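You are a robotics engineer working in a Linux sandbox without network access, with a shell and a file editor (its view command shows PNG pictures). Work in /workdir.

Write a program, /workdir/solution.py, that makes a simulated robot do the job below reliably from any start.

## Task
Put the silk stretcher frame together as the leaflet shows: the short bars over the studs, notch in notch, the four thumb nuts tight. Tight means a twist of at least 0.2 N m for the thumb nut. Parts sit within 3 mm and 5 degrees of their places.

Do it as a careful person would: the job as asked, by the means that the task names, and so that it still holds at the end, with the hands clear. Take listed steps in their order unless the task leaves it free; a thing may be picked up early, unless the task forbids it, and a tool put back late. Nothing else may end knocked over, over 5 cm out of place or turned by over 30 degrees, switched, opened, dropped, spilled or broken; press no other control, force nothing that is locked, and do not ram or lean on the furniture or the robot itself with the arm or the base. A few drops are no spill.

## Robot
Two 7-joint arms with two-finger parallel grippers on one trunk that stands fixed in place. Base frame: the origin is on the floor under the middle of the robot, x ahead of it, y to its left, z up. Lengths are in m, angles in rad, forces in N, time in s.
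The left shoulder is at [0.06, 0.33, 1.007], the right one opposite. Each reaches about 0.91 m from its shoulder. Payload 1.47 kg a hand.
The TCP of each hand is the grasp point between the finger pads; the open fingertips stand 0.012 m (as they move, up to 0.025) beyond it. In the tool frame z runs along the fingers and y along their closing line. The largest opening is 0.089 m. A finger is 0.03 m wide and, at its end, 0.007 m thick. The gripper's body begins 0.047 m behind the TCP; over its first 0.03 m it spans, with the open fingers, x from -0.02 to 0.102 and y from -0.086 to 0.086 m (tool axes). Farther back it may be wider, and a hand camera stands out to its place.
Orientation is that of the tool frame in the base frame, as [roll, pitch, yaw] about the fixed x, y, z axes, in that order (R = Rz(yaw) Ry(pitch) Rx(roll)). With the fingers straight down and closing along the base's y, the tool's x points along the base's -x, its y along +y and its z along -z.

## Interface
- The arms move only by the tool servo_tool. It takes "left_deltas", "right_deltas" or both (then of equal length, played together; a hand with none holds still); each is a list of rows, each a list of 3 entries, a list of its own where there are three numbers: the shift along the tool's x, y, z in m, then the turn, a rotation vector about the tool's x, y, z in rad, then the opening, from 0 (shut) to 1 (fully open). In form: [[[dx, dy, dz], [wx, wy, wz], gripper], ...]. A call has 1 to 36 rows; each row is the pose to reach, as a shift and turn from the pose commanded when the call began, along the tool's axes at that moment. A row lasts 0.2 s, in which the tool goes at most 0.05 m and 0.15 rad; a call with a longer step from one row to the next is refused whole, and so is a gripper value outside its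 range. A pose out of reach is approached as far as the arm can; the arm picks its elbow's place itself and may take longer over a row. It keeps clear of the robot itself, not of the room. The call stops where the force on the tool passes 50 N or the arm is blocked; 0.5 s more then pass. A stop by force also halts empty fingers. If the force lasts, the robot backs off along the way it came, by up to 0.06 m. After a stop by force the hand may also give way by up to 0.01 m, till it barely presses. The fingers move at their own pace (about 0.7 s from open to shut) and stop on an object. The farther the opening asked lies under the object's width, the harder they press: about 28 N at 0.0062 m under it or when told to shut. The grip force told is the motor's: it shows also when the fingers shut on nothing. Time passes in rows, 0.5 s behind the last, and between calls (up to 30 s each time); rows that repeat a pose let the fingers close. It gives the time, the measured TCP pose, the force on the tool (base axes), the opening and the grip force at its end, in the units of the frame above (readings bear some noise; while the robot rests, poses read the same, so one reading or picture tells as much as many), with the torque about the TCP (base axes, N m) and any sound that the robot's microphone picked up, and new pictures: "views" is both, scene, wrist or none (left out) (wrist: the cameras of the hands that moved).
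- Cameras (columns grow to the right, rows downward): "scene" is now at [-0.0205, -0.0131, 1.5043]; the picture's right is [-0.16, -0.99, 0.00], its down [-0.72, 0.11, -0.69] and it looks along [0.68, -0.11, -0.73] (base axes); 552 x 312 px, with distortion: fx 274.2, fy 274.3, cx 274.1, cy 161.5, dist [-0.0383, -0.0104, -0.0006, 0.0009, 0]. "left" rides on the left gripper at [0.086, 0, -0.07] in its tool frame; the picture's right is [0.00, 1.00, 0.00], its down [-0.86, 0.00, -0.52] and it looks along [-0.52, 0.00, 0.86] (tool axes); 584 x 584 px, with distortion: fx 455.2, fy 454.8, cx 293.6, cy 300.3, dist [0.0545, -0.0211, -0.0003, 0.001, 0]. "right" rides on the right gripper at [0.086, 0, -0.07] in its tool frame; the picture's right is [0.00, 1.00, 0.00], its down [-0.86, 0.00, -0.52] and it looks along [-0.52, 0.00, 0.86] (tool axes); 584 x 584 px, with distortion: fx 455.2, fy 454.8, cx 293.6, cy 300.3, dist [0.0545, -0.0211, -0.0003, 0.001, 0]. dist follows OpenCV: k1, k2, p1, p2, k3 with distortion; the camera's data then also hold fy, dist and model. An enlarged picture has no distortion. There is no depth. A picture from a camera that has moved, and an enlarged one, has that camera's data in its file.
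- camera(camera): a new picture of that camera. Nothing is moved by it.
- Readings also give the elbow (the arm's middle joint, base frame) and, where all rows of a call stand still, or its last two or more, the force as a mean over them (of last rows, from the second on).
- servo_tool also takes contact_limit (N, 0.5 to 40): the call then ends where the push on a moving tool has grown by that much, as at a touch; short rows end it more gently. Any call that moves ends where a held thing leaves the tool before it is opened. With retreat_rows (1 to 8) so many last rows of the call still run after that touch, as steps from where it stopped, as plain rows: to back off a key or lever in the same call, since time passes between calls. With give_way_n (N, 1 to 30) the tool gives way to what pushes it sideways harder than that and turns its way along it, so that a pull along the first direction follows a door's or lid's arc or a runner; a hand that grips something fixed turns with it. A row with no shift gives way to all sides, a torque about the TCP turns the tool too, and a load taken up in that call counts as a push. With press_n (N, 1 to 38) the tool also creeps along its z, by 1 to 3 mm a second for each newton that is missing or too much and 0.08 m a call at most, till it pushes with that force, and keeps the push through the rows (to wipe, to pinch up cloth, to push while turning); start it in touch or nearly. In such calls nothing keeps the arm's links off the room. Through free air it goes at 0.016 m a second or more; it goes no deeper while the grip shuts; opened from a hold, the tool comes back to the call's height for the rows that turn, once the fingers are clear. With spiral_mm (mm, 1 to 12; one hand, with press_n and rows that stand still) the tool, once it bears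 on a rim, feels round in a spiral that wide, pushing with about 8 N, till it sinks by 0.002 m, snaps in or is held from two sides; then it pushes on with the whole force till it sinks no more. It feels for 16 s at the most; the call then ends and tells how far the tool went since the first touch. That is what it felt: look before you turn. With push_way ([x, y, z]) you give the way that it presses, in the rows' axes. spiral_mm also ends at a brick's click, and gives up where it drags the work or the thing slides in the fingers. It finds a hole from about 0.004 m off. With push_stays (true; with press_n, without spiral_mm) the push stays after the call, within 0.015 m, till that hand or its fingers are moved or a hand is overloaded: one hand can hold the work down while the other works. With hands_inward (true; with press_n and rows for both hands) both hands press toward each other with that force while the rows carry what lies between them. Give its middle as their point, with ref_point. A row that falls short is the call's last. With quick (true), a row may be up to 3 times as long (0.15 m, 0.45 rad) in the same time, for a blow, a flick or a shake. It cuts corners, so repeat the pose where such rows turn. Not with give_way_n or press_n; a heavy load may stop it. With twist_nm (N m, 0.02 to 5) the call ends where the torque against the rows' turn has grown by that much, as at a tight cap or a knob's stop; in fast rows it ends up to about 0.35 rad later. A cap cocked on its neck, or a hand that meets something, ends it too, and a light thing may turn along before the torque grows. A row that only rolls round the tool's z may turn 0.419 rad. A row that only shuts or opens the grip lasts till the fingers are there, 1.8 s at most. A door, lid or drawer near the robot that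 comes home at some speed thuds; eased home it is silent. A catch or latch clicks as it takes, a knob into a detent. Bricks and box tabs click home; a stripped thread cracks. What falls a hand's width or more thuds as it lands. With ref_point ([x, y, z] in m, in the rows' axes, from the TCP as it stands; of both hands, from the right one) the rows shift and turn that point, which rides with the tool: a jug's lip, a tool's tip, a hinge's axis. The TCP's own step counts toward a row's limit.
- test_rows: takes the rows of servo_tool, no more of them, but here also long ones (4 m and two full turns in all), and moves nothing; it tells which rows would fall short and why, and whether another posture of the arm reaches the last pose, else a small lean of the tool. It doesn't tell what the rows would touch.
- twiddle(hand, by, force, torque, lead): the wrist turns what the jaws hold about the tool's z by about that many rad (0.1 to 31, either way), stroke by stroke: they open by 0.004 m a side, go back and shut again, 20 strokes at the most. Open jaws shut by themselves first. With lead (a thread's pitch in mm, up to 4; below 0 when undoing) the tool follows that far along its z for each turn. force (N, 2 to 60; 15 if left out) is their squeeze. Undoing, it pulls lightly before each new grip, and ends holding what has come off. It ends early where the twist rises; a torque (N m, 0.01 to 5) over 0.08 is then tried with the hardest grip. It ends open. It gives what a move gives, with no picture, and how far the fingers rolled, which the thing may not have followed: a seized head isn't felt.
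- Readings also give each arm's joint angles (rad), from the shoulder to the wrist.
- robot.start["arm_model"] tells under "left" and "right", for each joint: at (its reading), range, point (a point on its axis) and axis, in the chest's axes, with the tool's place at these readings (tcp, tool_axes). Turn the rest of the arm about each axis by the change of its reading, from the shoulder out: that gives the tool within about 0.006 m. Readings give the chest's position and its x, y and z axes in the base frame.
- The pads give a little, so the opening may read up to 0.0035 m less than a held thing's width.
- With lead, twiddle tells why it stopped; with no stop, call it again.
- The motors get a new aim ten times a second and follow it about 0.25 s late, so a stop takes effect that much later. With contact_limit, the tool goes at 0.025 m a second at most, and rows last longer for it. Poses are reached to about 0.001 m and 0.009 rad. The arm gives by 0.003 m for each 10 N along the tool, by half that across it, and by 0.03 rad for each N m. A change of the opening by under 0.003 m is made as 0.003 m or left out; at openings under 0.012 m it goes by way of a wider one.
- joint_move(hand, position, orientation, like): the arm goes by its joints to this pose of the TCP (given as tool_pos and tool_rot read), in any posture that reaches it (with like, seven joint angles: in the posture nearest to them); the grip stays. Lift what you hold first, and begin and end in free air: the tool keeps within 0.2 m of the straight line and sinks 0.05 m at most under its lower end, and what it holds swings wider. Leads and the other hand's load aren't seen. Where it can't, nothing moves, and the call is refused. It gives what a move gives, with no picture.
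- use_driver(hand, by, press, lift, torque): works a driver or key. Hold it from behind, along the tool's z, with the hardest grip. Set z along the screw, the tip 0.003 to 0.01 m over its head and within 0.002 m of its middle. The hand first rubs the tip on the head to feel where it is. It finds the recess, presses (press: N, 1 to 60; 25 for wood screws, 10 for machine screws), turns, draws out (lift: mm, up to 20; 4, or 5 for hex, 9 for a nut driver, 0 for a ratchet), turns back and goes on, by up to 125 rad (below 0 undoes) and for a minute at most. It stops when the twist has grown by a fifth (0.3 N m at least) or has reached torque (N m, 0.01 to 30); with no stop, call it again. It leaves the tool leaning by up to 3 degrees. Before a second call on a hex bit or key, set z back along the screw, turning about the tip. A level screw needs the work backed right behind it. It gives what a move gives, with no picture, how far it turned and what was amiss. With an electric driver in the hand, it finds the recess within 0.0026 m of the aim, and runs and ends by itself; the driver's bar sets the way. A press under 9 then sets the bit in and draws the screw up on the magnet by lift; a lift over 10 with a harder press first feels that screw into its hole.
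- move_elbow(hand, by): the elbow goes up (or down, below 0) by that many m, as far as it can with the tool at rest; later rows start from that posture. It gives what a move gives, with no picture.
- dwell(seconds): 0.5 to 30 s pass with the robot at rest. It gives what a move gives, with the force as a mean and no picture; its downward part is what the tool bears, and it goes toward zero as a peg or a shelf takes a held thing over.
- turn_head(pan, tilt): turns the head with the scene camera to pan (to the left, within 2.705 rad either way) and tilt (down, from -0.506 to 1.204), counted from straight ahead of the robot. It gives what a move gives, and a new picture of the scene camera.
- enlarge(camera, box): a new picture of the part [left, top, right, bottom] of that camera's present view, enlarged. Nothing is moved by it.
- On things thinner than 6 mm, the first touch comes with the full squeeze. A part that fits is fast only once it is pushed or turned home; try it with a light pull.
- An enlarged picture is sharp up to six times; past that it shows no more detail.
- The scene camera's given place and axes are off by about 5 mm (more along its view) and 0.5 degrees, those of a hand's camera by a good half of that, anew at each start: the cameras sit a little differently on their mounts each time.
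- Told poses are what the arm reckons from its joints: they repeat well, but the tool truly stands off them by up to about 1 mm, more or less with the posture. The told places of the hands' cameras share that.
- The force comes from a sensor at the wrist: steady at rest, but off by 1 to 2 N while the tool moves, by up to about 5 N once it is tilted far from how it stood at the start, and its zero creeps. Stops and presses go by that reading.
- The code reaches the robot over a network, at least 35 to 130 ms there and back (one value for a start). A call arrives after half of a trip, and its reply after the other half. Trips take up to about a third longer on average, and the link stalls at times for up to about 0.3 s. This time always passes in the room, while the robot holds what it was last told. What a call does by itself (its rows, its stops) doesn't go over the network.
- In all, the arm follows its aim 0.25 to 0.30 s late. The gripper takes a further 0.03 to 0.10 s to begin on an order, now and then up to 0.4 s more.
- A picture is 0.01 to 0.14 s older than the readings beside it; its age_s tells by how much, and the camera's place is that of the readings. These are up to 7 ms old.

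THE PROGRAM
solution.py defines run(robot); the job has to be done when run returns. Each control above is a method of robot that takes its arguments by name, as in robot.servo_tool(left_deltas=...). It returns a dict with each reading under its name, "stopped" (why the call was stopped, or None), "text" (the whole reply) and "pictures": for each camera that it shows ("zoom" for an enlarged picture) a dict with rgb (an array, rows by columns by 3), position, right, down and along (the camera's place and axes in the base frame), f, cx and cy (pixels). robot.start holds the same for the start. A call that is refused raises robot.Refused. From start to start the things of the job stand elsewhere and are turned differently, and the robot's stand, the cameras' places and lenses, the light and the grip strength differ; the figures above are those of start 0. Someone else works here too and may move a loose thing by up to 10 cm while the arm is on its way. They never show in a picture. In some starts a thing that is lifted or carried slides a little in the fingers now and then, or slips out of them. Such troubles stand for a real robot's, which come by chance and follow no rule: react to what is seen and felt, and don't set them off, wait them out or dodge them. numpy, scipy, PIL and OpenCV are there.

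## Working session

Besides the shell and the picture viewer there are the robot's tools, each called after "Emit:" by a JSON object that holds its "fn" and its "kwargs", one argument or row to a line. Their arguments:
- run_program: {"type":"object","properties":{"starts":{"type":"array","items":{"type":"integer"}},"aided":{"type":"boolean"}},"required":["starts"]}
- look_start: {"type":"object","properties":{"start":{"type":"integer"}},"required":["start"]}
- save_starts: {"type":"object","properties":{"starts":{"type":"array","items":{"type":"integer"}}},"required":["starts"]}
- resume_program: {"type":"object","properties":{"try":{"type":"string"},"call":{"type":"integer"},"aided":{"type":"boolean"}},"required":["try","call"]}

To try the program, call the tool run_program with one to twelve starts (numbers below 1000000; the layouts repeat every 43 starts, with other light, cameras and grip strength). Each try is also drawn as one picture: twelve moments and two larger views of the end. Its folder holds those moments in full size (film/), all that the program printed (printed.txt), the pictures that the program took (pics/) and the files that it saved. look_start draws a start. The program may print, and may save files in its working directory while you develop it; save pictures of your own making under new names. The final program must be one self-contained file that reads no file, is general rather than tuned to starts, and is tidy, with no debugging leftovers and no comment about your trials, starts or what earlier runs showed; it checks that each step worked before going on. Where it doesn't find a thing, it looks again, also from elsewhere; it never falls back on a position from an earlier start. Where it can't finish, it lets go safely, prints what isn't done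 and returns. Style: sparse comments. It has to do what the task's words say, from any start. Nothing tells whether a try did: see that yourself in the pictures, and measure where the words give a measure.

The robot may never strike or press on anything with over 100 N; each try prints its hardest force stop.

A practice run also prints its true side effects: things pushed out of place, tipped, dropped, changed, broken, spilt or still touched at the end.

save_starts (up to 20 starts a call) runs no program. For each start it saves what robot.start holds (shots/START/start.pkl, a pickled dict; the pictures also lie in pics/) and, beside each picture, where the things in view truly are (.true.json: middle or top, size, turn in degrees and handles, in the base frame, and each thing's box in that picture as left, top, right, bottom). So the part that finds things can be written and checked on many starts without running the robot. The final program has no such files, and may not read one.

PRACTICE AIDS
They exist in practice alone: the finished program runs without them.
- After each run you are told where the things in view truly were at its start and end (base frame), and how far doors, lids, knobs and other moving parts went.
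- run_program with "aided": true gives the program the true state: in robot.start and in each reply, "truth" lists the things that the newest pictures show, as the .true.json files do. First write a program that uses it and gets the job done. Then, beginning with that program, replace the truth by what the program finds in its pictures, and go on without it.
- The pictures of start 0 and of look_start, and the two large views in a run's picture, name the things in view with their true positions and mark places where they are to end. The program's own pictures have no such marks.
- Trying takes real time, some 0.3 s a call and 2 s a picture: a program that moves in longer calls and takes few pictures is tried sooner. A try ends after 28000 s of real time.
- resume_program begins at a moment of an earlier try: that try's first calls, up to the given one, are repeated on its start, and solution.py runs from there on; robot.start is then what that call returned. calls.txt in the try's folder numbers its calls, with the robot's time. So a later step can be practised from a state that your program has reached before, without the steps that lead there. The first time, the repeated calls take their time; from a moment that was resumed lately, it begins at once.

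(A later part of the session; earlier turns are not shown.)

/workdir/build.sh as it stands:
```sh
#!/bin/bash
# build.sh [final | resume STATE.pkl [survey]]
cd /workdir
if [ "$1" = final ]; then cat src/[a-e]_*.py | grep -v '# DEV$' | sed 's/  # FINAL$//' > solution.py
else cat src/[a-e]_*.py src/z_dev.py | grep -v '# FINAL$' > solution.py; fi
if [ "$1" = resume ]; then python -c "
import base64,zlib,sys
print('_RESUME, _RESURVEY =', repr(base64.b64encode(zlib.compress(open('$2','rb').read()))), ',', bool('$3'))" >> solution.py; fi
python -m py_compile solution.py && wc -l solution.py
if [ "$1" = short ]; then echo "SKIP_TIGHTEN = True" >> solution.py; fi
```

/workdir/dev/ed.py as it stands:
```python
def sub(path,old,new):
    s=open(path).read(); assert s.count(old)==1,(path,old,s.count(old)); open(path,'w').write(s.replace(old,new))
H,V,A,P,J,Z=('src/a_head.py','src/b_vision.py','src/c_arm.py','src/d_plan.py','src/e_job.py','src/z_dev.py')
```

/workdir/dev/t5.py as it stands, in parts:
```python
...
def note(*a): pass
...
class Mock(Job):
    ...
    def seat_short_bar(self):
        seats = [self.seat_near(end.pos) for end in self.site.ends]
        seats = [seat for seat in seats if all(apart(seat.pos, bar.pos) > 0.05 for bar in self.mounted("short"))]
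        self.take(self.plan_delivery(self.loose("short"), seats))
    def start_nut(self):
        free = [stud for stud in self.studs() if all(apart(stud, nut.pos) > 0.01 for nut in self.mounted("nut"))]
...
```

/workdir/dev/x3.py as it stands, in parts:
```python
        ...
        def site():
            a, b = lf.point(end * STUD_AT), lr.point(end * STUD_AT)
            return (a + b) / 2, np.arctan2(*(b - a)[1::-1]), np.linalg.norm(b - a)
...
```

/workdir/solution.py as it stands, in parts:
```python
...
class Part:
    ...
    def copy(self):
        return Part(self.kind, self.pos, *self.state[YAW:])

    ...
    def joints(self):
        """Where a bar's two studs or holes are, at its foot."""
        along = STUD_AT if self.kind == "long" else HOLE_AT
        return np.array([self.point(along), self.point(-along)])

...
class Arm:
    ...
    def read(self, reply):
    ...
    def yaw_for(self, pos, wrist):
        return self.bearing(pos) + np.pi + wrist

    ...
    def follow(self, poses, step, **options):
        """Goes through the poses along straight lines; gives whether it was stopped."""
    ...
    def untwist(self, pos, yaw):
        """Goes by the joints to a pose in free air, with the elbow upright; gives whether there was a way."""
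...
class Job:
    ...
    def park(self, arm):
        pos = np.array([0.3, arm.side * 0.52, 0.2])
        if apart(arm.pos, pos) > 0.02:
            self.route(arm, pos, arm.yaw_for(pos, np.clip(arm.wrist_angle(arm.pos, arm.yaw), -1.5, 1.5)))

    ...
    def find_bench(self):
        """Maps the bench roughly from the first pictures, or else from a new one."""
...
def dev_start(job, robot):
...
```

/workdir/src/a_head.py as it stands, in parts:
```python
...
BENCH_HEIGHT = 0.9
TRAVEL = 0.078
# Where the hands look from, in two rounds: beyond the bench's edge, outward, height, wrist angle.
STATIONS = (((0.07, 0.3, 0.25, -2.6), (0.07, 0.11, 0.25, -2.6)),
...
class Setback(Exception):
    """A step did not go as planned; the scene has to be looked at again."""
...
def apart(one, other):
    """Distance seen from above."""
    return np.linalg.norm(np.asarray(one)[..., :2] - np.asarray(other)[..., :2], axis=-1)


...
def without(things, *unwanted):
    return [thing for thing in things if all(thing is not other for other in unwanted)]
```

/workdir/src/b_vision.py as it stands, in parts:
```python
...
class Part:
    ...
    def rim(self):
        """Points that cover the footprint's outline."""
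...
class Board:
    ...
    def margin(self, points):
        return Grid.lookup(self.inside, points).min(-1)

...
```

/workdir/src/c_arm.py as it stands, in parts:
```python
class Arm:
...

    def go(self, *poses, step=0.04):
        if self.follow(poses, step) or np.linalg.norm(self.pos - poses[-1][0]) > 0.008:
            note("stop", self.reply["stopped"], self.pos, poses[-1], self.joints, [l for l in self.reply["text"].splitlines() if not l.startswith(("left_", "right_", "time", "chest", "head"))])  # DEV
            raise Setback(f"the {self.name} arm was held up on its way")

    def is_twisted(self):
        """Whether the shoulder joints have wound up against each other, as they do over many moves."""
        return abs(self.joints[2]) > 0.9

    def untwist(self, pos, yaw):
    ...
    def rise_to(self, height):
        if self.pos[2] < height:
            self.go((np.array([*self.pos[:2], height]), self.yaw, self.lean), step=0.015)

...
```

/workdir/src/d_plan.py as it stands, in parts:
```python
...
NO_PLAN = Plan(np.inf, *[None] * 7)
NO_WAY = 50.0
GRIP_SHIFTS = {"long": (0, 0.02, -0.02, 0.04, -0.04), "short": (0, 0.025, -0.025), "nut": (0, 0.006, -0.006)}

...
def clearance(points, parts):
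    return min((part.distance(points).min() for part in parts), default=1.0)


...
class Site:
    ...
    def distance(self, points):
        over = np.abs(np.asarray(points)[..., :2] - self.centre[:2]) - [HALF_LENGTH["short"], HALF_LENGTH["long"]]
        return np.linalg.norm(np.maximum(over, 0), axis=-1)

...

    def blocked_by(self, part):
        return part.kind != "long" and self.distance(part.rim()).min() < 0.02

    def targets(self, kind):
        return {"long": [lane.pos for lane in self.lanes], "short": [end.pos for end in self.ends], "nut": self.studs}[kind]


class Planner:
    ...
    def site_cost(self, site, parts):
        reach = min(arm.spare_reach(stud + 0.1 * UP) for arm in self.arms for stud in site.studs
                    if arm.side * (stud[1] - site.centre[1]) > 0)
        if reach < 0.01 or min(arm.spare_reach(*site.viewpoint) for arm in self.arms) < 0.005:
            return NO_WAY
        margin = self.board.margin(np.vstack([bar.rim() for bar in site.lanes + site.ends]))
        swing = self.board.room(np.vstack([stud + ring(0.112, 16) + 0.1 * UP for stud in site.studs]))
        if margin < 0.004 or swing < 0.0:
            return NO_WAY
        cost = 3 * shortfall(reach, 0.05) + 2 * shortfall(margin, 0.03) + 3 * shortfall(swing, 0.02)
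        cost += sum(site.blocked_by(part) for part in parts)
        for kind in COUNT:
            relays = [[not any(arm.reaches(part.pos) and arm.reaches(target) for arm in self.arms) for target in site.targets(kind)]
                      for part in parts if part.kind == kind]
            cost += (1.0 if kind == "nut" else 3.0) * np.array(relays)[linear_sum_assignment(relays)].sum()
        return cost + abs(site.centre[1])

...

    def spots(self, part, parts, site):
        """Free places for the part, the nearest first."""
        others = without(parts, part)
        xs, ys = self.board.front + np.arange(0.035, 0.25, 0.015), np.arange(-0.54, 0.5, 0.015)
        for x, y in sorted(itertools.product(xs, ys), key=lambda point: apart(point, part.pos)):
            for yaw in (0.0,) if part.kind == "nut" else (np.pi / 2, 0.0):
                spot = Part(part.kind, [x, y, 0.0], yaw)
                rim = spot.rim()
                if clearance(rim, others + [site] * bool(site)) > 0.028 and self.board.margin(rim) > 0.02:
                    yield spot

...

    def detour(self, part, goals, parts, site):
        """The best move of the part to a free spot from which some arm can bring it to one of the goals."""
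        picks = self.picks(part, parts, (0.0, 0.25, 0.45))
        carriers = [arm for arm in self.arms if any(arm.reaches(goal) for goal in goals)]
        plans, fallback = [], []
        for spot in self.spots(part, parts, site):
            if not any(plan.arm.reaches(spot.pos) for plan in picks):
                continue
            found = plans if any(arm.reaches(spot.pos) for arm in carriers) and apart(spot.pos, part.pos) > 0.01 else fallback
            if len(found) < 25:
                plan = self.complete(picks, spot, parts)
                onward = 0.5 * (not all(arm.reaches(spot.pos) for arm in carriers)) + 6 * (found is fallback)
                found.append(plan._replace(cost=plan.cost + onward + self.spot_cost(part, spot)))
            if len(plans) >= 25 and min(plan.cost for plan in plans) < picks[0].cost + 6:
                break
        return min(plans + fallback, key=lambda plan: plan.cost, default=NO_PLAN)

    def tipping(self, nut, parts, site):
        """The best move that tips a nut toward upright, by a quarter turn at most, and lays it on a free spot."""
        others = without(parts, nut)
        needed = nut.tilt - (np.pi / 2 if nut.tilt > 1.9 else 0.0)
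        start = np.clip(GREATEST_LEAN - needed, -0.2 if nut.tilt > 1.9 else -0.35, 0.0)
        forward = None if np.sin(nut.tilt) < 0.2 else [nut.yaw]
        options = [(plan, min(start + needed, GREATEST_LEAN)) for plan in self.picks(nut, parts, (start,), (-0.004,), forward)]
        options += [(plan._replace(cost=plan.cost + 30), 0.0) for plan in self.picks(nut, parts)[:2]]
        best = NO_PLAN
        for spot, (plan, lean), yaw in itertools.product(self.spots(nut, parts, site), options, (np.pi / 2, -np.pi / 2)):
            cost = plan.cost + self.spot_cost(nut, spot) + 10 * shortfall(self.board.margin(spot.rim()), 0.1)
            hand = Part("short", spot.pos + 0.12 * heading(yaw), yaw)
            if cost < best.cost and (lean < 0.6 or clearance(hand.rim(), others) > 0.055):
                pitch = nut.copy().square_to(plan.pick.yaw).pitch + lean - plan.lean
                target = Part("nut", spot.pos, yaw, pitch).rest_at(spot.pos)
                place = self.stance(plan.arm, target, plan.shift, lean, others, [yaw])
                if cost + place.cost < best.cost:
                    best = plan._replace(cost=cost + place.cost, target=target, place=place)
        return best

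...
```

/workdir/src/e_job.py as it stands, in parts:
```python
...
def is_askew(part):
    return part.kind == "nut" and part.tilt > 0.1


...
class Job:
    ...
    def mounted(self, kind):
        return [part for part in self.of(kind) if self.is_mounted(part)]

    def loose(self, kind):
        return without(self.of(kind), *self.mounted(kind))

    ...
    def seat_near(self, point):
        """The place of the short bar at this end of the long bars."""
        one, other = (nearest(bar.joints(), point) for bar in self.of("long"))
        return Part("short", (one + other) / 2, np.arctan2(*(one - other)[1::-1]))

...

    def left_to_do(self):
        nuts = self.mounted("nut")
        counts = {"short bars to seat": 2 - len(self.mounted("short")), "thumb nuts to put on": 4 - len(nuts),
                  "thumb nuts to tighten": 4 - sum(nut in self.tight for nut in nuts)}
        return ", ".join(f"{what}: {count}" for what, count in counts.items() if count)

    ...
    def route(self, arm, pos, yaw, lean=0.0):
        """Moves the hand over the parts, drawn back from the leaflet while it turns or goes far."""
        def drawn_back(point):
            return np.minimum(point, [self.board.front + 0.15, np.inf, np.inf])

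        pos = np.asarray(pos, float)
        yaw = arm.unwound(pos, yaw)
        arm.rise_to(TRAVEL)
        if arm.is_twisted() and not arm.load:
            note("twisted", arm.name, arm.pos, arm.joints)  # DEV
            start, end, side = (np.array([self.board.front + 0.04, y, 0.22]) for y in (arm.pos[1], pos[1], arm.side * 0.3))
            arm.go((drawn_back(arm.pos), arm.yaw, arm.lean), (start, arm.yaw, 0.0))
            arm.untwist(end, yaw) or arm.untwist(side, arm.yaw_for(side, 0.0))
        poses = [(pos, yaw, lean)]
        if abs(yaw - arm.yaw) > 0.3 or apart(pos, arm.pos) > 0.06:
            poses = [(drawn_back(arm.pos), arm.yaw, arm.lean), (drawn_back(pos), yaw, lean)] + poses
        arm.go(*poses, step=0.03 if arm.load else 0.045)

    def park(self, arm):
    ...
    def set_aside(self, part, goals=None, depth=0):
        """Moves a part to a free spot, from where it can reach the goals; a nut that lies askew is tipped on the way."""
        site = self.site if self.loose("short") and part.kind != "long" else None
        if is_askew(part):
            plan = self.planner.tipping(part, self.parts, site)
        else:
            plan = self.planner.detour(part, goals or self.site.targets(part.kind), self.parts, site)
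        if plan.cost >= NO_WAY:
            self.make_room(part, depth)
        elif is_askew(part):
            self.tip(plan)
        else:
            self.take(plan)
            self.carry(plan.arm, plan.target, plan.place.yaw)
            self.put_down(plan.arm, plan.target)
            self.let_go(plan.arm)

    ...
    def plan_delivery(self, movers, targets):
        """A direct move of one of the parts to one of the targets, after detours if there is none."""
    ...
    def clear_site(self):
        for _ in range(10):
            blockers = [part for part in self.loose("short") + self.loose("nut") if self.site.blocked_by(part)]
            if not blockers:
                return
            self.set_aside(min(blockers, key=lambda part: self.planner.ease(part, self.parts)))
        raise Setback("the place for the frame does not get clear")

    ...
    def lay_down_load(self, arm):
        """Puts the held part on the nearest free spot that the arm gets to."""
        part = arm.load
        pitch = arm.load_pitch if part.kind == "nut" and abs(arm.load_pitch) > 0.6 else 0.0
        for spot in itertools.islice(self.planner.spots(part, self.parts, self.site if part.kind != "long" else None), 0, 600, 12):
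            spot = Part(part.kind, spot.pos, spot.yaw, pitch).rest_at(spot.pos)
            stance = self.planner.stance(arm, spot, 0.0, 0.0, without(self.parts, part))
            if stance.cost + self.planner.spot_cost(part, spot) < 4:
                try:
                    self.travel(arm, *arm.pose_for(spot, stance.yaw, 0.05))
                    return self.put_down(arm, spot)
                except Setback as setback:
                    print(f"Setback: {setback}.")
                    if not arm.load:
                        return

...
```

```bash
cd /workdir && grep -vE " pic | expect | mark| closed | put " runs/025_start15/notes.txt | cut -c1-250 | head -36; echo; grep -vE " pic | expect | mark| strokes| twists" runs/025_start18/notes.txt | cut -c1-330 | head -48
```

```text
  38.6 c20 calibrated left [  1.65   0.11   7.68   4.45  -7.81  -5.11 899.9 ] 12
  60.1 c31 calibrated right [  4.19   0.79   5.71  -5.61   3.53  -1.22 899.09] 20
  60.1 c31 survey 4 8 s[493, -181, 0, 1565, 0, 0] s[566, 156, 0, -55, 0, 0] l[565, -62, 0, 1535, 0, 0] l[673, -55, 0, -1446, 0, 0] n[525, -320, 0, -1, 0, 0] n[603, -290, 0, -376, 0, 0] n[704, 211, 0, -39, 0, 0] n[681, 268, 0, -3, 0, 0]
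  60.1 c31 site [570. -40.   0.] front 0.440 cost 1.1
  60.1 c31 take left short [ 493.47 -181.08    0.  ] -> [550. 300.   0.] cost 2.6 shift 0.025 lean 0.0 space 0.029
  92.2 c46 take right long [672.63 -55.01   0.  ] -> [635. -40.   0.] cost 0.9 shift 0 lean 0.0 space 0.067
  93.2 c47 twisted left [0.55 0.33 0.08] [ 1.13  0.16 -1.19  1.93  0.17  1.16 -1.69]
  97.5 c49 untwisted left [0.48 0.52 0.22] [-0.36 -0.04 -0.06  1.65 -0.01  1.53 -1.25]
 128.3 c67 pair 63.86
 128.3 c67 take right long [564.83 -62.08   0.  ] -> [505.28 -41.18   0.  ] cost 0.1 shift 0 lean 0.0 space 0.032
 146.0 c79 slide 1.04
 147.0 c80 slide 1.04
 148.0 c81 slide 1.08
 155.8 c86 pair 1.39
 155.8 c86 take right long [506.06 -41.32   0.  ] -> [505.2  -41.46   0.  ] cost 0.1 shift 0 lean 0.0 space 0.091
 166.1 c93 slide 0.44
 172.5 c97 pair 0.29
 172.5 c97 take left short [566.18 156.24   0.  ] -> [569.91  73.52   0.  ] cost 0.0 shift 0 lean 0.0 space 0.019
 193.3 c109 feel short [0. 0.] [ 0.65 -0.27  0.11] [-1.8, 1.5, 5.5]
 203.7 c115 pair 0.24
 203.7 c115 take left short [551.66 299.66   0.  ] -> [550. 300.   0.] cost 6.7 shift 0 lean 0.0 space 0.093
 228.1 c129 take left short [550.28 299.94   0.  ] -> [550. 300.   0.] cost 6.7 shift 0 lean 0.0 space 0.095
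 244.6 c142 take left short [550.42 300.23   0.  ] -> [550. 300.   0.] cost 6.7 shift 0 lean 0.0 space 0.095
 261.5 c156 take left short [550.18 299.72   0.  ] -> [550. 300.   0.] cost 6.7 shift 0 lean 0.0 space 0.095
 277.8 c169 SETBACK a short bar cannot be brought to its place
 299.1 c179 twisted right [ 0.51 -0.3   0.25] [ 2.2  -1.11 -0.92  1.48 -1.07  2.19 -1.82]
 303.4 c181 untwisted right [ 0.48 -0.11  0.22] [ 0.57  0.01 -0.09  1.6   0.    1.54 -2.57]
 304.4 c183 survey 4 8 s[571, 73, 0, 3149, 0, 0] l[505, -42, 0, 4716, 0, 0] l[635, -41, 0, 4715, 0, 0] n[525, -320, 0, -1, 0, 0] n[603, -290, 0, -376, 0, 0] n[703, 211, 0, -39, 0, 0] n[681, 268, 0, -3, 0, 0] s[552, 300, 0, 1572, 0, 0]
 313.1 c186 pair 0.24
 313.1 c186 take left short [551.5  300.01   0.  ] -> [550. 300.   0.] cost 6.7 shift 0 lean 0.0 space 0.093
 336.0 c201 take left short [550.28 300.02   0.  ] -> [550. 300.   0.] cost 6.7 shift 0 lean 0.0 space 0.094
 352.7 c214 take left short [550.16 300.33   0.  ] -> [550. 300.   0.] cost 6.7 shift 0 lean 0.0 space 0.095
 369.3 c227 take left short [550.22 299.99   0.  ] -> [550. 300.   0.] cost 6.7 shift 0 lean 0.0 space 0.094
 386.6 c241 SETBACK a short bar cannot be brought to its place
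 407.9 c251 twisted right [ 0.51 -0.3   0.25] [ 1.7  -0.43 -1.26  1.56 -0.42  1.7  -2.26]
 411.4 c253 untwisted right [ 0.48 -0.11  0.22] [ 0.6   0.01 -0.12  1.6  -0.    1.54 -2.57]

  19.6 c8 twisted left [0.49 0.3  0.25] [ 1.24 -0.26 -0.98  1.64 -0.22  1.64 -2.42]
  23.4 c10 untwisted left [0.46 0.11 0.22] [ 0.51 -0.06 -0.01  1.67  0.    1.53 -2.57]
  42.7 c22 calibrated left [  1.85  -1.31   7.95  -4.66  -2.49   0.25 898.92] 20
  66.5 c33 calibrated right [  2.16   2.77   0.82  -6.73  -0.46   2.58 899.75] 19
  66.5 c33 survey 4 8 s[517, 29, 0, -1524, 0, 0] s[570, -246, 0, 2, 0, 0] l[574, -53, 0, 1521, 0, 0] l[651, -36, 0, 1515, 0, 0] n[551, 170, 0, -239, 0, 0] n[485, -346, 0, 0, 0, 0] n[544, 247, 0, 37, 0, 0] n[668, -332, 0, 0, 0, 0]
  66.5 c33 site [568. -20.   0.] front 0.438 cost 1.0
  66.5 c33 take left short [517.41  29.07   0.  ] -> [608. 270.   0.] cost 1.1 shift 0 lean 0.0 space 0.022
  87.1 c40 closed left short w 27.9 28.0 [-0.02  0.08 -0.04] [ 2.75 -0.61 -1.94  1.76 -0.61  1.2  -0.54]
  97.2 c46 put 0.3
 100.0 c48 take right long [651.48 -36.13  -0.  ] -> [503. -20.   0.] cost 0.4 shift 0 lean 0.0 space 0.038
 100.0 c48 twisted left [0.61 0.27 0.08] [ 2.27 -0.62 -1.86  1.64 -0.6   1.35 -1.07]
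 105.3 c50 untwisted left [0.48 0.52 0.22] [-0.34 -0.05 -0.09  1.66 -0.    1.53 -1.22]
 121.1 c57 closed right long w 27.9 27.6 [-0.66 -0.69  0.01] [ 3.   -1.24 -1.58  1.05 -1.27  1.72 -0.6 ]
 128.7 c63 put 23.8
 128.7 c63 SETBACK something is in the way of the long bar
 134.2 c67 put 24.2
 140.0 c71 put 20.8
 143.2 c73 stop None [0.47 0.09 0.08] (array([0.47, 0.1 , 0.08]), np.float64(4.714387434914571), np.float64(0.00400000507304199)) [ 3.06 -1.05 -1.55  1.4  -1.06  1.67 -0.22] ['right hand out of reach, approached as far as the arm can: row 5 (row 5: joint 1 at its end (1 is at the shoulder); short by 0.011 m and 0.0 rad)', "right
 145.9 c74 stop None [ 0.65 -0.03  0.08] (array([ 0.67, -0.03,  0.08]), np.float64(4.714387434914571), np.float64(0.00400000507304199)) [ 3.06 -1.16 -1.6   0.93 -1.21  1.78 -0.69] ['right hand out of reach, approached as far as the arm can: row 10 (row 10: joint 1 at its end (1 is at the shoulder); short by 0.023 m and 0.0 rad)'
 148.3 c76 twisted right [ 0.65 -0.03  0.08] [ 3.06 -1.15 -1.6   0.92 -1.21  1.79 -0.69]
 154.3 c78 untwisted right [ 0.48 -0.3   0.22] [ 0.25 -0.18 -0.16  1.8  -0.03  1.53 -2.57]
 169.8 c87 survey 4 8 s[609, 271, 0, 1569, 0, 0] s[570, -246, 0, 1, 0, 0] n[551, 170, 0, -239, 0, 0] n[485, -346, 0, 0, 0, 0] n[545, 247, 0, 37, 0, 0] n[668, -332, 0, 0, 0, 0] l[645, -32, 0, 1572, 0, 0] l[496, -23, 0, 1497, 0, 0]
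 169.8 c87 take right long [645.16 -32.32   0.  ] -> [633. -20.   0.] cost 0.3 shift 0 lean 0.0 space 0.111
 186.5 c93 closed right long w 27.9 27.7 [ 0.21 -0.4   0.58] [ 0.33  0.71  0.23  1.15 -0.15  1.29 -1.03]
 195.5 c100 put -0.2
 202.2 c104 pair 15.47
 202.2 c104 take right long [495.81 -23.13   0.  ] -> [502.87 -19.21   0.  ] cost 0.1 shift 0 lean 0.0 space 0.098
 211.7 c109 closed right long w 27.9 27.6 [ 0.16 -0.22 -0.28] [ 0.4   0.24  0.24  1.86 -0.06  1.05 -0.84]
 219.7 c115 put -0.1
 220.8 c116 slide 0.22
 228.0 c120 pair 0.32
 228.0 c120 take right short [ 570.42 -246.04   -0.  ] -> [ 567.87 -133.62    0.  ] cost 0.0 shift 0 lean 0.0 space 0.063
 236.1 c125 closed right short w 27.9 28.6 [0.16 0.45 0.13] [ 0.19  0.19 -0.03  1.92  0.01  1.03  0.16]
 245.8 c131 feel short [0. 0.] [ 0.86  0.31 -0.1 ] [0.5, 0.9, 5.6]
 252.0 c136 pair 0.46
 252.0 c136 take left short [608.71 270.97   0.  ] -> [568.36  96.1    0.  ] cost 0.1 shift 0 lean 0.0 space 0.028
 264.9 c142 closed left short w 27.9 28.3 [ 0.13 -0.6   0.75] [-0.03  0.31  0.16  1.76 -0.06  1.08 -1.42]
 276.6 c148 feel short [0. 0.] [ 0.46  0.09 -0.32] [0.9, -0.4, 3.2]
 279.8 c151 take right nut [ 668.21 -332.1     0.  ] -> [ 632.67 -134.99   23.5 ] cost 0.0 shift 0 lean 0.0 space 0.138
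 293.5 c157 closed right nut w 26.8 27.6 [-0.07  0.12  0.12] [ 0.29  0.53 -0.38  1.47  0.2   1.18 -0.12]
 305.5 c164 feel nut [0. 0.] [-0.26 -0.15 -0.39] [0.6, 0.2, 0.1]
 310.7 c168 take left nut [551.22 170.21   0.  ] -> [633.83  96.12  23.5 ] cost 0.0 shift 0 lean 0.0 space 0.023
 323.6 c174 closed left nut w 24.9 28.6 [-0.35  0.02  0.02] [ 0.27  0.19  0.04  1.92 -0.01  1.03  0.06]
 333.9 c181 feel nut [0. 0.] [-0.07 -0.42 -0.35] [0.5, -0.3, -0.1]
 339.1 c185 take right nut [ 484.87 -345.98    0.  ] -> [503.29  96.76  23.5 ] cost 0.0 shift 0 lean 0.0 space 0.154
 353.3 c191 closed right nut w 26.8 27.7 [-0.25 -0.3  -0.06] [ 1.47 -0.65 -1.33  2.22 -0.68  1.19  0.49]
 366.9 c199 feel nut [0. 0.] [ 0.26 -0.25  1.69] [0.3, 0.2, -0.6]
 372.2 c203 take left nut [544.61 247.21   0.  ] -> [ 505.39 -133.56   23.5 ] cost 0.1 shift 0 lean 0.0 space 0.094
```

```bash
cd /workdir && cp -r src dev/src_v3 && ./build.sh && cat >> solution.py <<'EOF'


def run(robot):
    job = Job(robot)
    dev_start(job, robot)
    job.find_bench()
    arm = job.arms[1]
    job.park(job.arms[0])
    print(np.array(robot.start["arm_model"]["right"]["range"]).tolist())

    def walk(a, b, w0, w1, n=8, elbow=False):
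        a, b = np.array(a), np.array(b)
        top = np.array([*a[:2], 0.22])
        arm.follow([(np.array([*arm.pos[:2], 0.22]), arm.yaw, 0.0)], 0.04)
        print("untwist", arm.untwist(top, arm.yaw_for(top, w0)), arm.joints)
        arm.follow([(a, arm.yaw, 0.0)], 0.04)
        y0, y1 = arm.yaw, arm.yaw_for(b, w1)
        for k in range(n + 1):
            arm.follow([(a + (b - a) * k / n, y0 + (y1 - y0) * k / n, 0.0)], 0.03)
            j = arm.joints.copy()
            if elbow and abs(j[2]) > 0.25:
                arm.read(robot.move_elbow(hand="right", by=0.3))
                print("  ", arm.pos, j, "->", arm.joints, arm.reply["time_s"])
            elif k % 2 == 0:
                print("  ", arm.pos, j, np.array(arm.reply["right_elbow"]))
    walk((0.35, -0.465, 0.09), (0.357, 0.117, 0.09), 1.0, 1.5)
    walk((0.35, -0.465, 0.09), (0.357, 0.117, 0.09), -1.0, -1.5)
    walk((0.3, -0.52, 0.2), (0.55, -0.04, 0.09), -1.5, -0.6)
    walk((0.3, -0.52, 0.2), (0.55, -0.04, 0.09), 1.5, -1.5)
    walk((0.3, -0.52, 0.2), (0.55, -0.04, 0.09), -1.5, 1.5)
    walk((0.55, -0.04, 0.09), (0.3, -0.52, 0.2), -2.6, -1.5)
    walk((0.35, -0.465, 0.09), (0.357, 0.117, 0.09), 1.0, 1.5, elbow=True)
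EOF
```

```text
1802 solution.py
```

Emit:
{"fn": "run_program", "kwargs": {
  "starts": [12]
}}

```text
start 12: the program ran to its end; ended at 148 s after 90 calls; force stops 0; side effects: none; picture: runs/026_start12/film.png
truly, at the start (base frame, m): long frame bar middle [0.529, -0.154, 0.914], turned -90.0 degrees; long frame bar middle [0.435, -0.179, 0.914], turned -86.0 degrees; short frame bar middle [0.36, 0.011, 0.909], turned -101.0 degrees; short frame bar middle [0.481, -0.385, 0.909], turned 6.0 degrees; thumb nut middle [0.316, -0.214, 0.907], turned 53.0 degrees; thumb nut middle [0.351, -0.464, 0.907], turned -42.0 degrees; thumb nut middle [0.432, 0.037, 0.907], turned -123.0 degrees; thumb nut middle [0.339, -0.276, 0.907], turned -52.0 degrees; frame leaflet middle [0.699, -0.25, 1.02], turned -90.0 degrees
truly, at the end (base frame, m): long frame bar middle [0.542, -0.062, 0.914], turned -90.0 degrees; long frame bar middle [0.435, -0.179, 0.914], turned -86.0 degrees; short frame bar middle [0.36, 0.011, 0.909], turned -101.0 degrees; short frame bar middle [0.481, -0.385, 0.909], turned 6.0 degrees; thumb nut middle [0.316, -0.214, 0.907], turned 53.0 degrees; thumb nut middle [0.351, -0.464, 0.907], turned -42.0 degrees; thumb nut middle [0.432, 0.037, 0.907], turned -123.0 degrees; thumb nut middle [0.339, -0.276, 0.907], turned -52.0 degrees
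.13] [-0.   -0.29  1.3 ]
   [ 0.49 -0.16  0.12] [-0.14 -0.07  0.5   1.96  0.04  1.24  0.94] [ 0.09 -0.31  1.3 ]
   [ 0.55 -0.04  0.09] [ 0.05  0.38  0.59  1.55 -0.21  1.28  0.74] [ 0.21 -0.29  1.26]
untwist True [-0.63 -0.56 -0.03  2.11 -0.01  1.59 -1.49]
   [ 0.3  -0.52  0.2 ] [-0.63 -0.58 -0.03  2.19 -0.01  1.53 -1.48] [-0.04 -0.26  1.28]
   [ 0.36 -0.4   0.17] [-0.64 -0.61  0.29  2.25  0.17  1.48 -0.79] [-0.03 -0.24  1.28]
   [ 0.42 -0.28  0.14] [-0.69 -0.5   0.66  2.18  0.3   1.38 -0.08] [-0.   -0.24  1.28]
   [ 0.49 -0.16  0.12] [-0.9  -0.17  1.2   1.96  0.17  1.26  0.76] [ 0.08 -0.27  1.3 ]
   [ 0.55 -0.04  0.09] [-0.24  0.52  1.02  1.54 -0.45  1.34  1.79] [ 0.23 -0.33  1.25]
untwist True [-0.71 -0.56  0.03  2.11  0.01  1.59  1.48]
   [ 0.3  -0.52  0.2 ] [-0.71 -0.58  0.03  2.19  0.01  1.54  1.48] [-0.03 -0.25  1.28]
   [ 0.36 -0.4   0.17] [-0.36 -0.58  0.09  2.26  0.06  1.46  0.83] [-0.05 -0.29  1.28]
   [ 0.42 -0.28  0.15] [-0.05 -0.39  0.16  2.19  0.06  1.33  0.15] [-0.   -0.32  1.3 ]
   [ 0.49 -0.16  0.12] [ 0.15 -0.06  0.23  1.96  0.02  1.24 -0.61] [ 0.09 -0.31  1.3 ]
   [ 0.55 -0.04  0.09] [ 0.24  0.35  0.35  1.55 -0.12  1.27 -1.43] [ 0.2  -0.28  1.27]
untwist True [ 0.79  0.41 -0.38  1.09  0.15  1.67  2.52]
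   [ 0.55 -0.04  0.09] [ 0.88  0.35 -0.42  1.55  0.15  1.27  2.51] [ 0.17 -0.23  1.27]
   [ 0.49 -0.16  0.12] [ 0.86 -0.07 -0.46  1.96 -0.03  1.24  2.5 ] [ 0.1  -0.32  1.3 ]
   [ 0.42 -0.28  0.14] [ 0.75 -0.44 -0.5   2.19 -0.21  1.35  2.46] [ 0.02 -0.41  1.29]
   [ 0.36 -0.4   0.17] [ 0.61 -0.72 -0.56  2.24 -0.36  1.55  2.32] [-0.06 -0.44  1.26]
   [ 0.3  -0.52  0.2 ] [ 0.48 -0.88 -0.67  2.15 -0.51  1.73  2.09] [-0.1  -0.45  1.23]
untwist True [-0.41 -0.52 -0.02  2.08 -0.01  1.57 -0.99]
   [ 0.35 -0.47  0.09] [-0.39 -0.54 -0.04  2.47 -0.02  1.21 -0.98] [-0.04 -0.29  1.29]
   [ 0.35 -0.32  0.09] [-0.14 -0.65  0.15  2.54  0.09  1.25 -1.09] [-0.07 -0.3   1.27]
   [ 0.35 -0.17  0.09] [ 0.09 -0.52  0.34  2.43  0.18  1.21 -1.2 ] -> [ 0.09 -0.52  0.34  2.43  0.18  1.21 -1.2 ] 138.6
   [ 0.35 -0.1   0.09] [ 0.17 -0.38  0.43  2.31  0.17  1.19 -1.25] -> [ 0.17 -0.38  0.43  2.31  0.17  1.19 -1.25] 141.0
   [ 0.35 -0.03  0.09] [ 0.24 -0.2   0.52  2.16  0.11  1.16 -1.3 ] -> [ 0.24 -0.2   0.52  2.16  0.11  1.16 -1.3 ] 143.4
   [0.36 0.04 0.09] [ 0.3   0.01  0.61  1.96 -0.    1.17 -1.34] -> [ 0.3   0.01  0.6   1.97 -0.    1.17 -1.34] 145.8
   [0.36 0.12 0.09] [ 0.41  0.26  0.66  1.71 -0.17  1.23 -1.38] -> [ 0.41  0.26  0.66  1.71 -0.17  1.23 -1.38] 148.1
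```

```bash
cd /workdir && head -24 runs/026_start12/printed.txt; grep -E "closed|twist" runs/025_start12/notes.txt | grep -v "twists" | head -16 | cut -c1-150; tail -12 runs/026_start12/calls.txt | cut -c1-200
```

```text
[[-3.05433, 3.05433], [-2.02458, 2.05949], [-3.05433, 3.05433], [-0.05236, 3.15905], [-3.05433, 3.05433], [-1.65806, 3.10669], [-3.05433, 3.05433]]
untwist True [-0.41 -0.52 -0.02  2.08 -0.01  1.58 -0.99]
   [ 0.35 -0.47  0.09] [-0.39 -0.53 -0.03  2.47 -0.02  1.21 -0.98] [-0.04 -0.29  1.29]
   [ 0.35 -0.32  0.09] [-0.14 -0.65  0.15  2.54  0.09  1.25 -1.1 ] [-0.08 -0.3   1.27]
   [ 0.35 -0.17  0.09] [ 0.08 -0.52  0.35  2.43  0.18  1.21 -1.2 ] [-0.04 -0.32  1.29]
   [ 0.36 -0.03  0.09] [ 0.23 -0.2   0.53  2.15  0.11  1.16 -1.3 ] [ 0.04 -0.31  1.3 ]
   [0.36 0.12 0.09] [ 0.4   0.26  0.66  1.71 -0.16  1.23 -1.39] [ 0.15 -0.26  1.28]
untwist True [-0.45 -0.52  0.01  2.08  0.01  1.57  1.  ]
   [ 0.35 -0.46  0.09] [-0.45 -0.54  0.01  2.47  0.01  1.21  1.  ] [-0.03 -0.28  1.28]
   [ 0.35 -0.32  0.09] [-0.24 -0.66  0.23  2.53  0.14  1.26  1.1 ] [-0.07 -0.29  1.27]
   [ 0.35 -0.17  0.09] [-0.07 -0.56  0.47  2.43  0.26  1.23  1.22] [-0.05 -0.3   1.28]
   [ 0.35 -0.03  0.09] [-0.01 -0.24  0.75  2.15  0.17  1.18  1.4 ] [ 0.03 -0.29  1.3 ]
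   [0.36 0.12 0.09] [ 0.21  0.31  0.89  1.71 -0.25  1.24  1.68] [ 0.17 -0.27  1.28]
untwist True [-0.69 -0.56  0.02  2.11  0.01  1.58  1.49]
   [ 0.3  -0.52  0.2 ] [-0.7  -0.58  0.02  2.18  0.01  1.54  1.49] [-0.03 -0.26  1.28]
   [ 0.36 -0.4   0.17] [-0.47 -0.58  0.18  2.25  0.1   1.47  1.31] [-0.04 -0.27  1.28]
   [ 0.42 -0.28  0.15] [-0.28 -0.41  0.35  2.19  0.14  1.34  1.13] [-0.   -0.29  1.3 ]
   [ 0.49 -0.16  0.12] [-0.14 -0.07  0.5   1.96  0.04  1.24  0.94] [ 0.09 -0.31  1.3 ]
   [ 0.55 -0.04  0.09] [ 0.05  0.38  0.59  1.55 -0.21  1.28  0.74] [ 0.21 -0.29  1.26]
untwist True [-0.63 -0.56 -0.03  2.11 -0.01  1.59 -1.49]
   [ 0.3  -0.52  0.2 ] [-0.63 -0.58 -0.03  2.19 -0.01  1.53 -1.48] [-0.04 -0.26  1.28]
   [ 0.36 -0.4   0.17] [-0.64 -0.61  0.29  2.25  0.17  1.48 -0.79] [-0.03 -0.24  1.28]
   [ 0.42 -0.28  0.14] [-0.69 -0.5   0.66  2.18  0.3   1.38 -0.08] [-0.   -0.24  1.28]
   [ 0.49 -0.16  0.12] [-0.9  -0.17  1.2   1.96  0.17  1.26  0.76] [ 0.08 -0.27  1.3 ]
  78.0 c37 closed left short w 28.1 22.2 [ 0.27 -0.35  0.04] [ 0.58 -0.06  0.23  2.23  0.02  0.97 -0.96]
 121.9 c57 closed left short w 28.1 22.2 [ 0.03  0.44 -0.51] [ 0.48 -0.07  0.33  2.23  0.03  0.97 -0.99]
 142.3 c72 closed left long w 28.1 22.2 [-0.03  0.05  0.16] [ 0.58  0.74  0.33  1.12 -0.23  1.31 -0.68]
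 174.1 c89 closed right long w 28.1 21.3 [0.11 0.23 0.2 ] [ 0.28 -0.17  0.09  2.34  0.02  0.97 -1.28]
 206.4 c107 closed right short w 28.1 21.7 [-0.09 -0.13  0.44] [ 0.24 -0.11 -0.37  2.27 -0.04  0.97 -0.21]
 255.7 c131 closed right short w 28.1 22.0 [ 0.13  0.02 -0.1 ] [ 0.2  -0.26 -0.23  2.42 -0.07  0.98 -0.08]
 288.9 c149 closed left short w 28.1 21.7 [0.25 0.58 0.24] [ 0.24  0.13  0.7   2.04 -0.1   1.   -0.58]
 315.7 c164 closed right nut w 24.8 21.4 [-0.05  0.17  0.27] [ 0.56 -0.66 -0.34  2.7  -0.23  1.09  0.13]
 345.8 c181 closed left nut w 26.5 21.9 [-0.12  0.22 -0.18] [ 0.01  0.07  0.67  2.09 -0.05  1.   -0.08]
 374.5 c198 closed right nut w 26.5 21.7 [0.31 0.17 0.14] [ 1.11 -1.48 -1.04  2.48 -1.08  1.81  1.05]
 397.7 c215 twisted right [0.36 0.12 0.09] [ 3.03 -0.68 -1.69  1.69 -0.69  1.41  1.96]
 399.4 c216 twisted right [0.34 0.11 0.17] [ 3.06 -0.59 -1.63  1.52 -0.59  1.58  1.93]
 400.4 c217 twisted right [0.34 0.11 0.18] [ 3.07 -0.55 -1.66  1.49 -0.55  1.59  1.9 ]
 401.4 c218 twisted right [0.34 0.11 0.18] [ 3.06 -0.59 -1.61  1.49 -0.59  1.62  1.93]
 402.5 c219 twisted right [0.34 0.11 0.19] [ 3.06 -0.59 -1.61  1.48 -0.59  1.62  1.93]
 403.5 c220 twisted right [0.33 0.11 0.2 ] [ 3.06 -0.61 -1.57  1.46 -0.61  1.66  1.95]
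79 134.8 s servo_tool
80 136.2 s servo_tool
81 137.6 s servo_tool
82 138.6 s move_elbow
83 140.0 s servo_tool
84 141.0 s move_elbow
85 142.4 s servo_tool
86 143.4 s move_elbow
87 144.8 s servo_tool
88 145.8 s move_elbow
89 147.2 s servo_tool
90 148.1 s move_elbow
```

```bash
cd /workdir && cat > dev/e1.py <<'EOF'
exec(open('dev/ed.py').read())
sub(A,'''    def go(self, *poses, step=0.04):
        if self.follow(poses, step) or np.linalg.norm(self.pos - poses[-1][0]) > 0.008:
            note("stop", self.reply["stopped"], self.pos, poses[-1], self.joints, [l for l in self.reply["text"].splitlines() if not l.startswith(("left_", "right_", "time", "chest", "head"))])  # DEV
            raise Setback(f"the {self.name} arm was held up on its way")

    def is_twisted(self):
        """Whether the shoulder joints have wound up against each other, as they do over many moves."""
        return abs(self.joints[2]) > 0.9
''','''    def gets_to(self, *poses, step=0.04):
        if self.follow(poses, step):
            raise Setback(f"the {self.name} arm met something on its way")
        if np.linalg.norm(self.pos - poses[-1][0]) > 0.008:  # DEV
            note("stop", self.pos, poses[-1], self.joints, [l for l in self.reply["text"].splitlines() if "reach" in l])  # DEV
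        return np.linalg.norm(self.pos - poses[-1][0]) <= 0.008

    def go(self, *poses, step=0.04):
        if not self.gets_to(*poses, step=step):
            raise Setback(f"the {self.name} arm fell short")

    def is_twisted(self):
        """Whether the shoulder joints have wound up against each other. With a load, more of that is put up with."""
        return abs(self.joints[0]) > 2.5 or (abs(self.joints[2]) > 0.9 and not self.load)
''')
sub(J,'''        arm.rise_to(TRAVEL)
        if arm.is_twisted() and not arm.load:
            note("twisted", arm.name, arm.pos, arm.joints)  # DEV
            start, end, side = (np.array([self.board.front + 0.04, y, 0.22]) for y in (arm.pos[1], pos[1], arm.side * 0.3))
            arm.go((drawn_back(arm.pos), arm.yaw, arm.lean), (start, arm.yaw, 0.0))
            arm.untwist(end, yaw) or arm.untwist(side, arm.yaw_for(side, 0.0))
        poses = [(pos, yaw, lean)]
        if abs(yaw - arm.yaw) > 0.3 or apart(pos, arm.pos) > 0.06:
            poses = [(drawn_back(arm.pos), arm.yaw, arm.lean), (drawn_back(pos), yaw, lean)] + poses
        arm.go(*poses, step=0.03 if arm.load else 0.045)
''','''        step = 0.03 if arm.load else 0.045
        arm.rise_to(TRAVEL)
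        for is_retry in (False, True):
            if is_retry or arm.is_twisted():
                note("twisted", arm.name, arm.pos, arm.joints, is_retry, bool(arm.load))  # DEV
                start, end, side = (np.array([self.board.front + 0.04, y, 0.22]) for y in (arm.pos[1], pos[1], arm.side * 0.3))
                arm.gets_to((drawn_back(arm.pos), arm.yaw, arm.lean), (start, arm.yaw, 0.0), step=step)
                if arm.pos[2] > 0.14 and not arm.untwist(end, yaw):
                    arm.untwist(side, arm.yaw_for(side, 0.0))
            poses = [(pos, yaw, lean)]
            if abs(yaw - arm.yaw) > 0.3 or apart(pos, arm.pos) > 0.06:
                poses = [(drawn_back(arm.pos), arm.yaw, arm.lean), (drawn_back(pos), yaw, lean)] + poses
            if arm.gets_to(*poses, step=step) and (is_retry or not arm.is_twisted()):
                return
        raise Setback(f"the {arm.name} arm does not get to its place")
''')
sub(P,'''    def spots(self, part, parts, site):
        """Free places for the part, the nearest first."""
        others = without(parts, part)
''','''    def spots(self, part, parts, reserved, gap=0.028):
        """Places for the part with this gap to the others and to the reserved ground, the nearest first."""
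        others = without(parts, part) + reserved
''')
sub(P,'''                if clearance(rim, others + [site] * bool(site)) > 0.028 and self.board.margin(rim) > 0.02:
''','''                if clearance(rim, others) > gap and self.board.margin(rim) > gap - 0.008:
''')
sub(P,'''    def detour(self, part, goals, parts, site):
        """The best move of the part to a free spot from which some arm can bring it to one of the goals."""''','''    def detour(self, part, goals, parts, spots):
        """The best move of the part to one of the spots from which some arm can bring it to one of the goals."""''')
sub(P,'''        for spot in self.spots(part, parts, site):
            if not any''','''        for spot in spots:
            if not any''')
sub(P,'''+ 6 * (found is fallback)''','''+ NO_GAIN * (found is fallback)''')
sub(P,'''NO_WAY = 50.0
''','''NO_GAIN, NO_WAY = 10.0, 50.0
''')
sub(P,'''    def tipping(self, nut, parts, site):
        """The best move that tips a nut toward upright, by a quarter turn at most, and lays it on a free spot."""''','''    def tipping(self, nut, parts, spots):
        """The best move that tips a nut toward upright, by a quarter turn at most, and lays it on one of the spots."""''')
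sub(P,'''itertools.product(self.spots(nut, parts, site), options,''','''itertools.product(spots, options,''')
sub(P,'''    def blocked_by(self, part):
        return part.kind != "long" and self.distance(part.rim()).min() < 0.02

''','')
sub(P,'''        cost += sum(site.blocked_by(part) for part in parts)
''','''        cost += sum(part.kind != "long" and clearance(part.rim(), [site]) < FINGER_ROOM for part in parts)
''')
sub(H,'''TRAVEL = 0.078
''','''TRAVEL, FINGER_ROOM = 0.078, 0.019
''')
sub(J,'''        site = self.site if self.loose("short") and part.kind != "long" else None
        if is_askew(part):
            plan = self.planner.tipping(part, self.parts, site)
        else:
            plan = self.planner.detour(part, goals or self.site.targets(part.kind), self.parts, site)
        if plan.cost >= NO_WAY:''','''        plan, goals = NO_PLAN, goals or self.site.targets(part.kind)
        for reserved, gap in ((self.reserved(part), 0.028), (self.reserved(part), 0.022), ([], 0.022)):
            if plan.cost >= (NO_GAIN if reserved or not self.reserved(part) else NO_WAY):
                spots = self.planner.spots(part, self.parts, reserved, gap)
                other = self.planner.tipping(part, self.parts, spots) if is_askew(part) else self.planner.detour(part, goals, self.parts, spots)
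                plan = min(plan, other, key=lambda plan: plan.cost)
        if plan.cost >= NO_WAY:''')
sub(J,'''    def left_to_do(self):''','''    def free_seats(self):
        seats = [self.seat_near(end.pos) for end in self.site.ends]
        return [seat for seat in seats if all(apart(seat.pos, bar.pos) > 0.05 for bar in self.mounted("short"))]

    def reserved(self, part):
        """The ground that the part has to stay off while other bars are still to be laid."""
        if not self.site or part.kind == "long" or not without(self.loose("short"), part):
            return []
        return self.free_seats() if self.mounted("short") else [self.site]

    def left_to_do(self):''')
sub(J,'''if self.site.blocked_by(part)]''','''if clearance(part.rim(), self.reserved(part)) < FINGER_ROOM]''')
sub(J,'''        seats = [self.seat_near(end.pos) for end in self.site.ends]
        seats = [seat for seat in seats if all(apart(seat.pos, bar.pos) > 0.05 for bar in self.mounted("short"))]
        plan = self.plan_delivery(self.loose("short"), seats)
''','''        plan = self.plan_delivery(self.loose("short"), self.free_seats())
''')
sub(J,'''self.planner.spots(part, self.parts, self.site if part.kind != "long" else None)''','''self.planner.spots(part, self.parts, self.reserved(part))''')
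EOF
python dev/e1.py && ./build.sh && cat dev/t5.py
```

```text
1819 solution.py
import sys,pickle,time,json,re,glob
exec(''.join(open(f).read() for f in sorted(glob.glob('src/[a-e]_*.py'))))
np.set_printoptions(precision=2,suppress=True,linewidth=200)
def note(*a): pass
def dev_resumed(): return True
def dev_mark(j): pass
SKIP_TIGHTEN=False
KIND={'long frame bar':'long','short frame bar':'short','thumb nut':'nut'}
def layout(s):
    things={}
    for f in glob.glob(f'shots/{s}/pics/*.true.json'):
        for t in json.load(open(f))['things']: things[(t['name'],tuple(t['centre']))]=t
    return list(things.values())
class R: pass
class Mock(Job):
    def survey(self): pass
    def take(self,plan):
        self.log.append(f"{plan.arm.name[0].upper()}{plan.part.kind[0]}{'*' if plan.lean else ''}{plan.cost:.0f}")
        self.plan=plan
        plan.part.state[:]=plan.target.state
    def carry(self,*a): pass
    def put_down(self,*a): pass
    def slide_to(self,*a): pass
    def let_go(self,*a): pass
    def inspect(self,*a): pass
    def set_aside(self,*a,**k):
        self.log.append('~'); Job.set_aside(self,*a,**k)
    def seat_short_bar(self):
        seats = [self.seat_near(end.pos) for end in self.site.ends]
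        seats = [seat for seat in seats if all(apart(seat.pos, bar.pos) > 0.05 for bar in self.mounted("short"))]
        self.take(self.plan_delivery(self.loose("short"), seats))
    def start_nut(self):
        free = [stud for stud in self.studs() if all(apart(stud, nut.pos) > 0.01 for nut in self.mounted("nut"))]
        self.take(self.plan_delivery(self.loose("nut"), [Part("nut", stud + THREAD_START * UP) for stud in free]))
    def tighten_nuts(self):
        self.tight=self.of('nut')
        for arm in self.arms:
            bar = max(self.mounted("short"), key=lambda bar: arm.side * bar.pos[1])
            self.log.append(f'H{self.planner.stance(arm, bar, 0.0, 0.0, without(self.parts, bar)).cost:.1f}')
def fake_board(job,things):
    b=job.board
    xe=min((0.285,0.31,0.335,0.36,0.385,0.41,0.435),key=lambda x:abs(x-b.front))
    leaf=[t for t in things if 'leaflet' in t['name']]
    P=Grid.points
    b.front=xe
    return b
for s in map(int,sys.argv[1:]) if sys.argv[1:] else range(43):
    r=R(); r.start=pickle.load(open(f'shots/{s}/start.pkl','rb'))
    job=Mock(r); job.log=[]; job.find_bench()
    things=layout(s)
    job.parts=[Part(KIND[t['name']],[*t['centre'][:2],0],np.radians(t['yaw'])) for t in things if t['name'] in KIND]
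    if len(job.parts)!=8: print(s,'parts',len(job.parts)); continue
    # idealised board
    b=job.board; xe=b.front; P=Grid.points
    mask=(P[...,0]>xe)&(P[...,0]<xe+0.33)&(P[...,1]>-0.6)&(P[...,1]<0.55)
    behind=(P[...,0]>xe+0.31)&(P[...,1]>-0.5)
    for p in job.parts:
        mask|=p.distance(P)<0.02; behind&=p.distance(P)>0.02
    b.inside,b.free=Grid.depth(mask),-Grid.depth(behind)
    job.planner=Planner(job.arms,b)
    t0=time.time()
    try:
        job.site=job.planner.choose_site(job.parts); t1=time.time()
        job.assemble(); res=''
    except Setback as e: res='FAIL '+str(e); t1=t0
    print(s,f'xe {xe:.3f}',job.site and job.site.centre[:2],f'{t1-t0:.1f}s {time.time()-t1:.1f}s',' '.join(job.log),res,flush=True)
```

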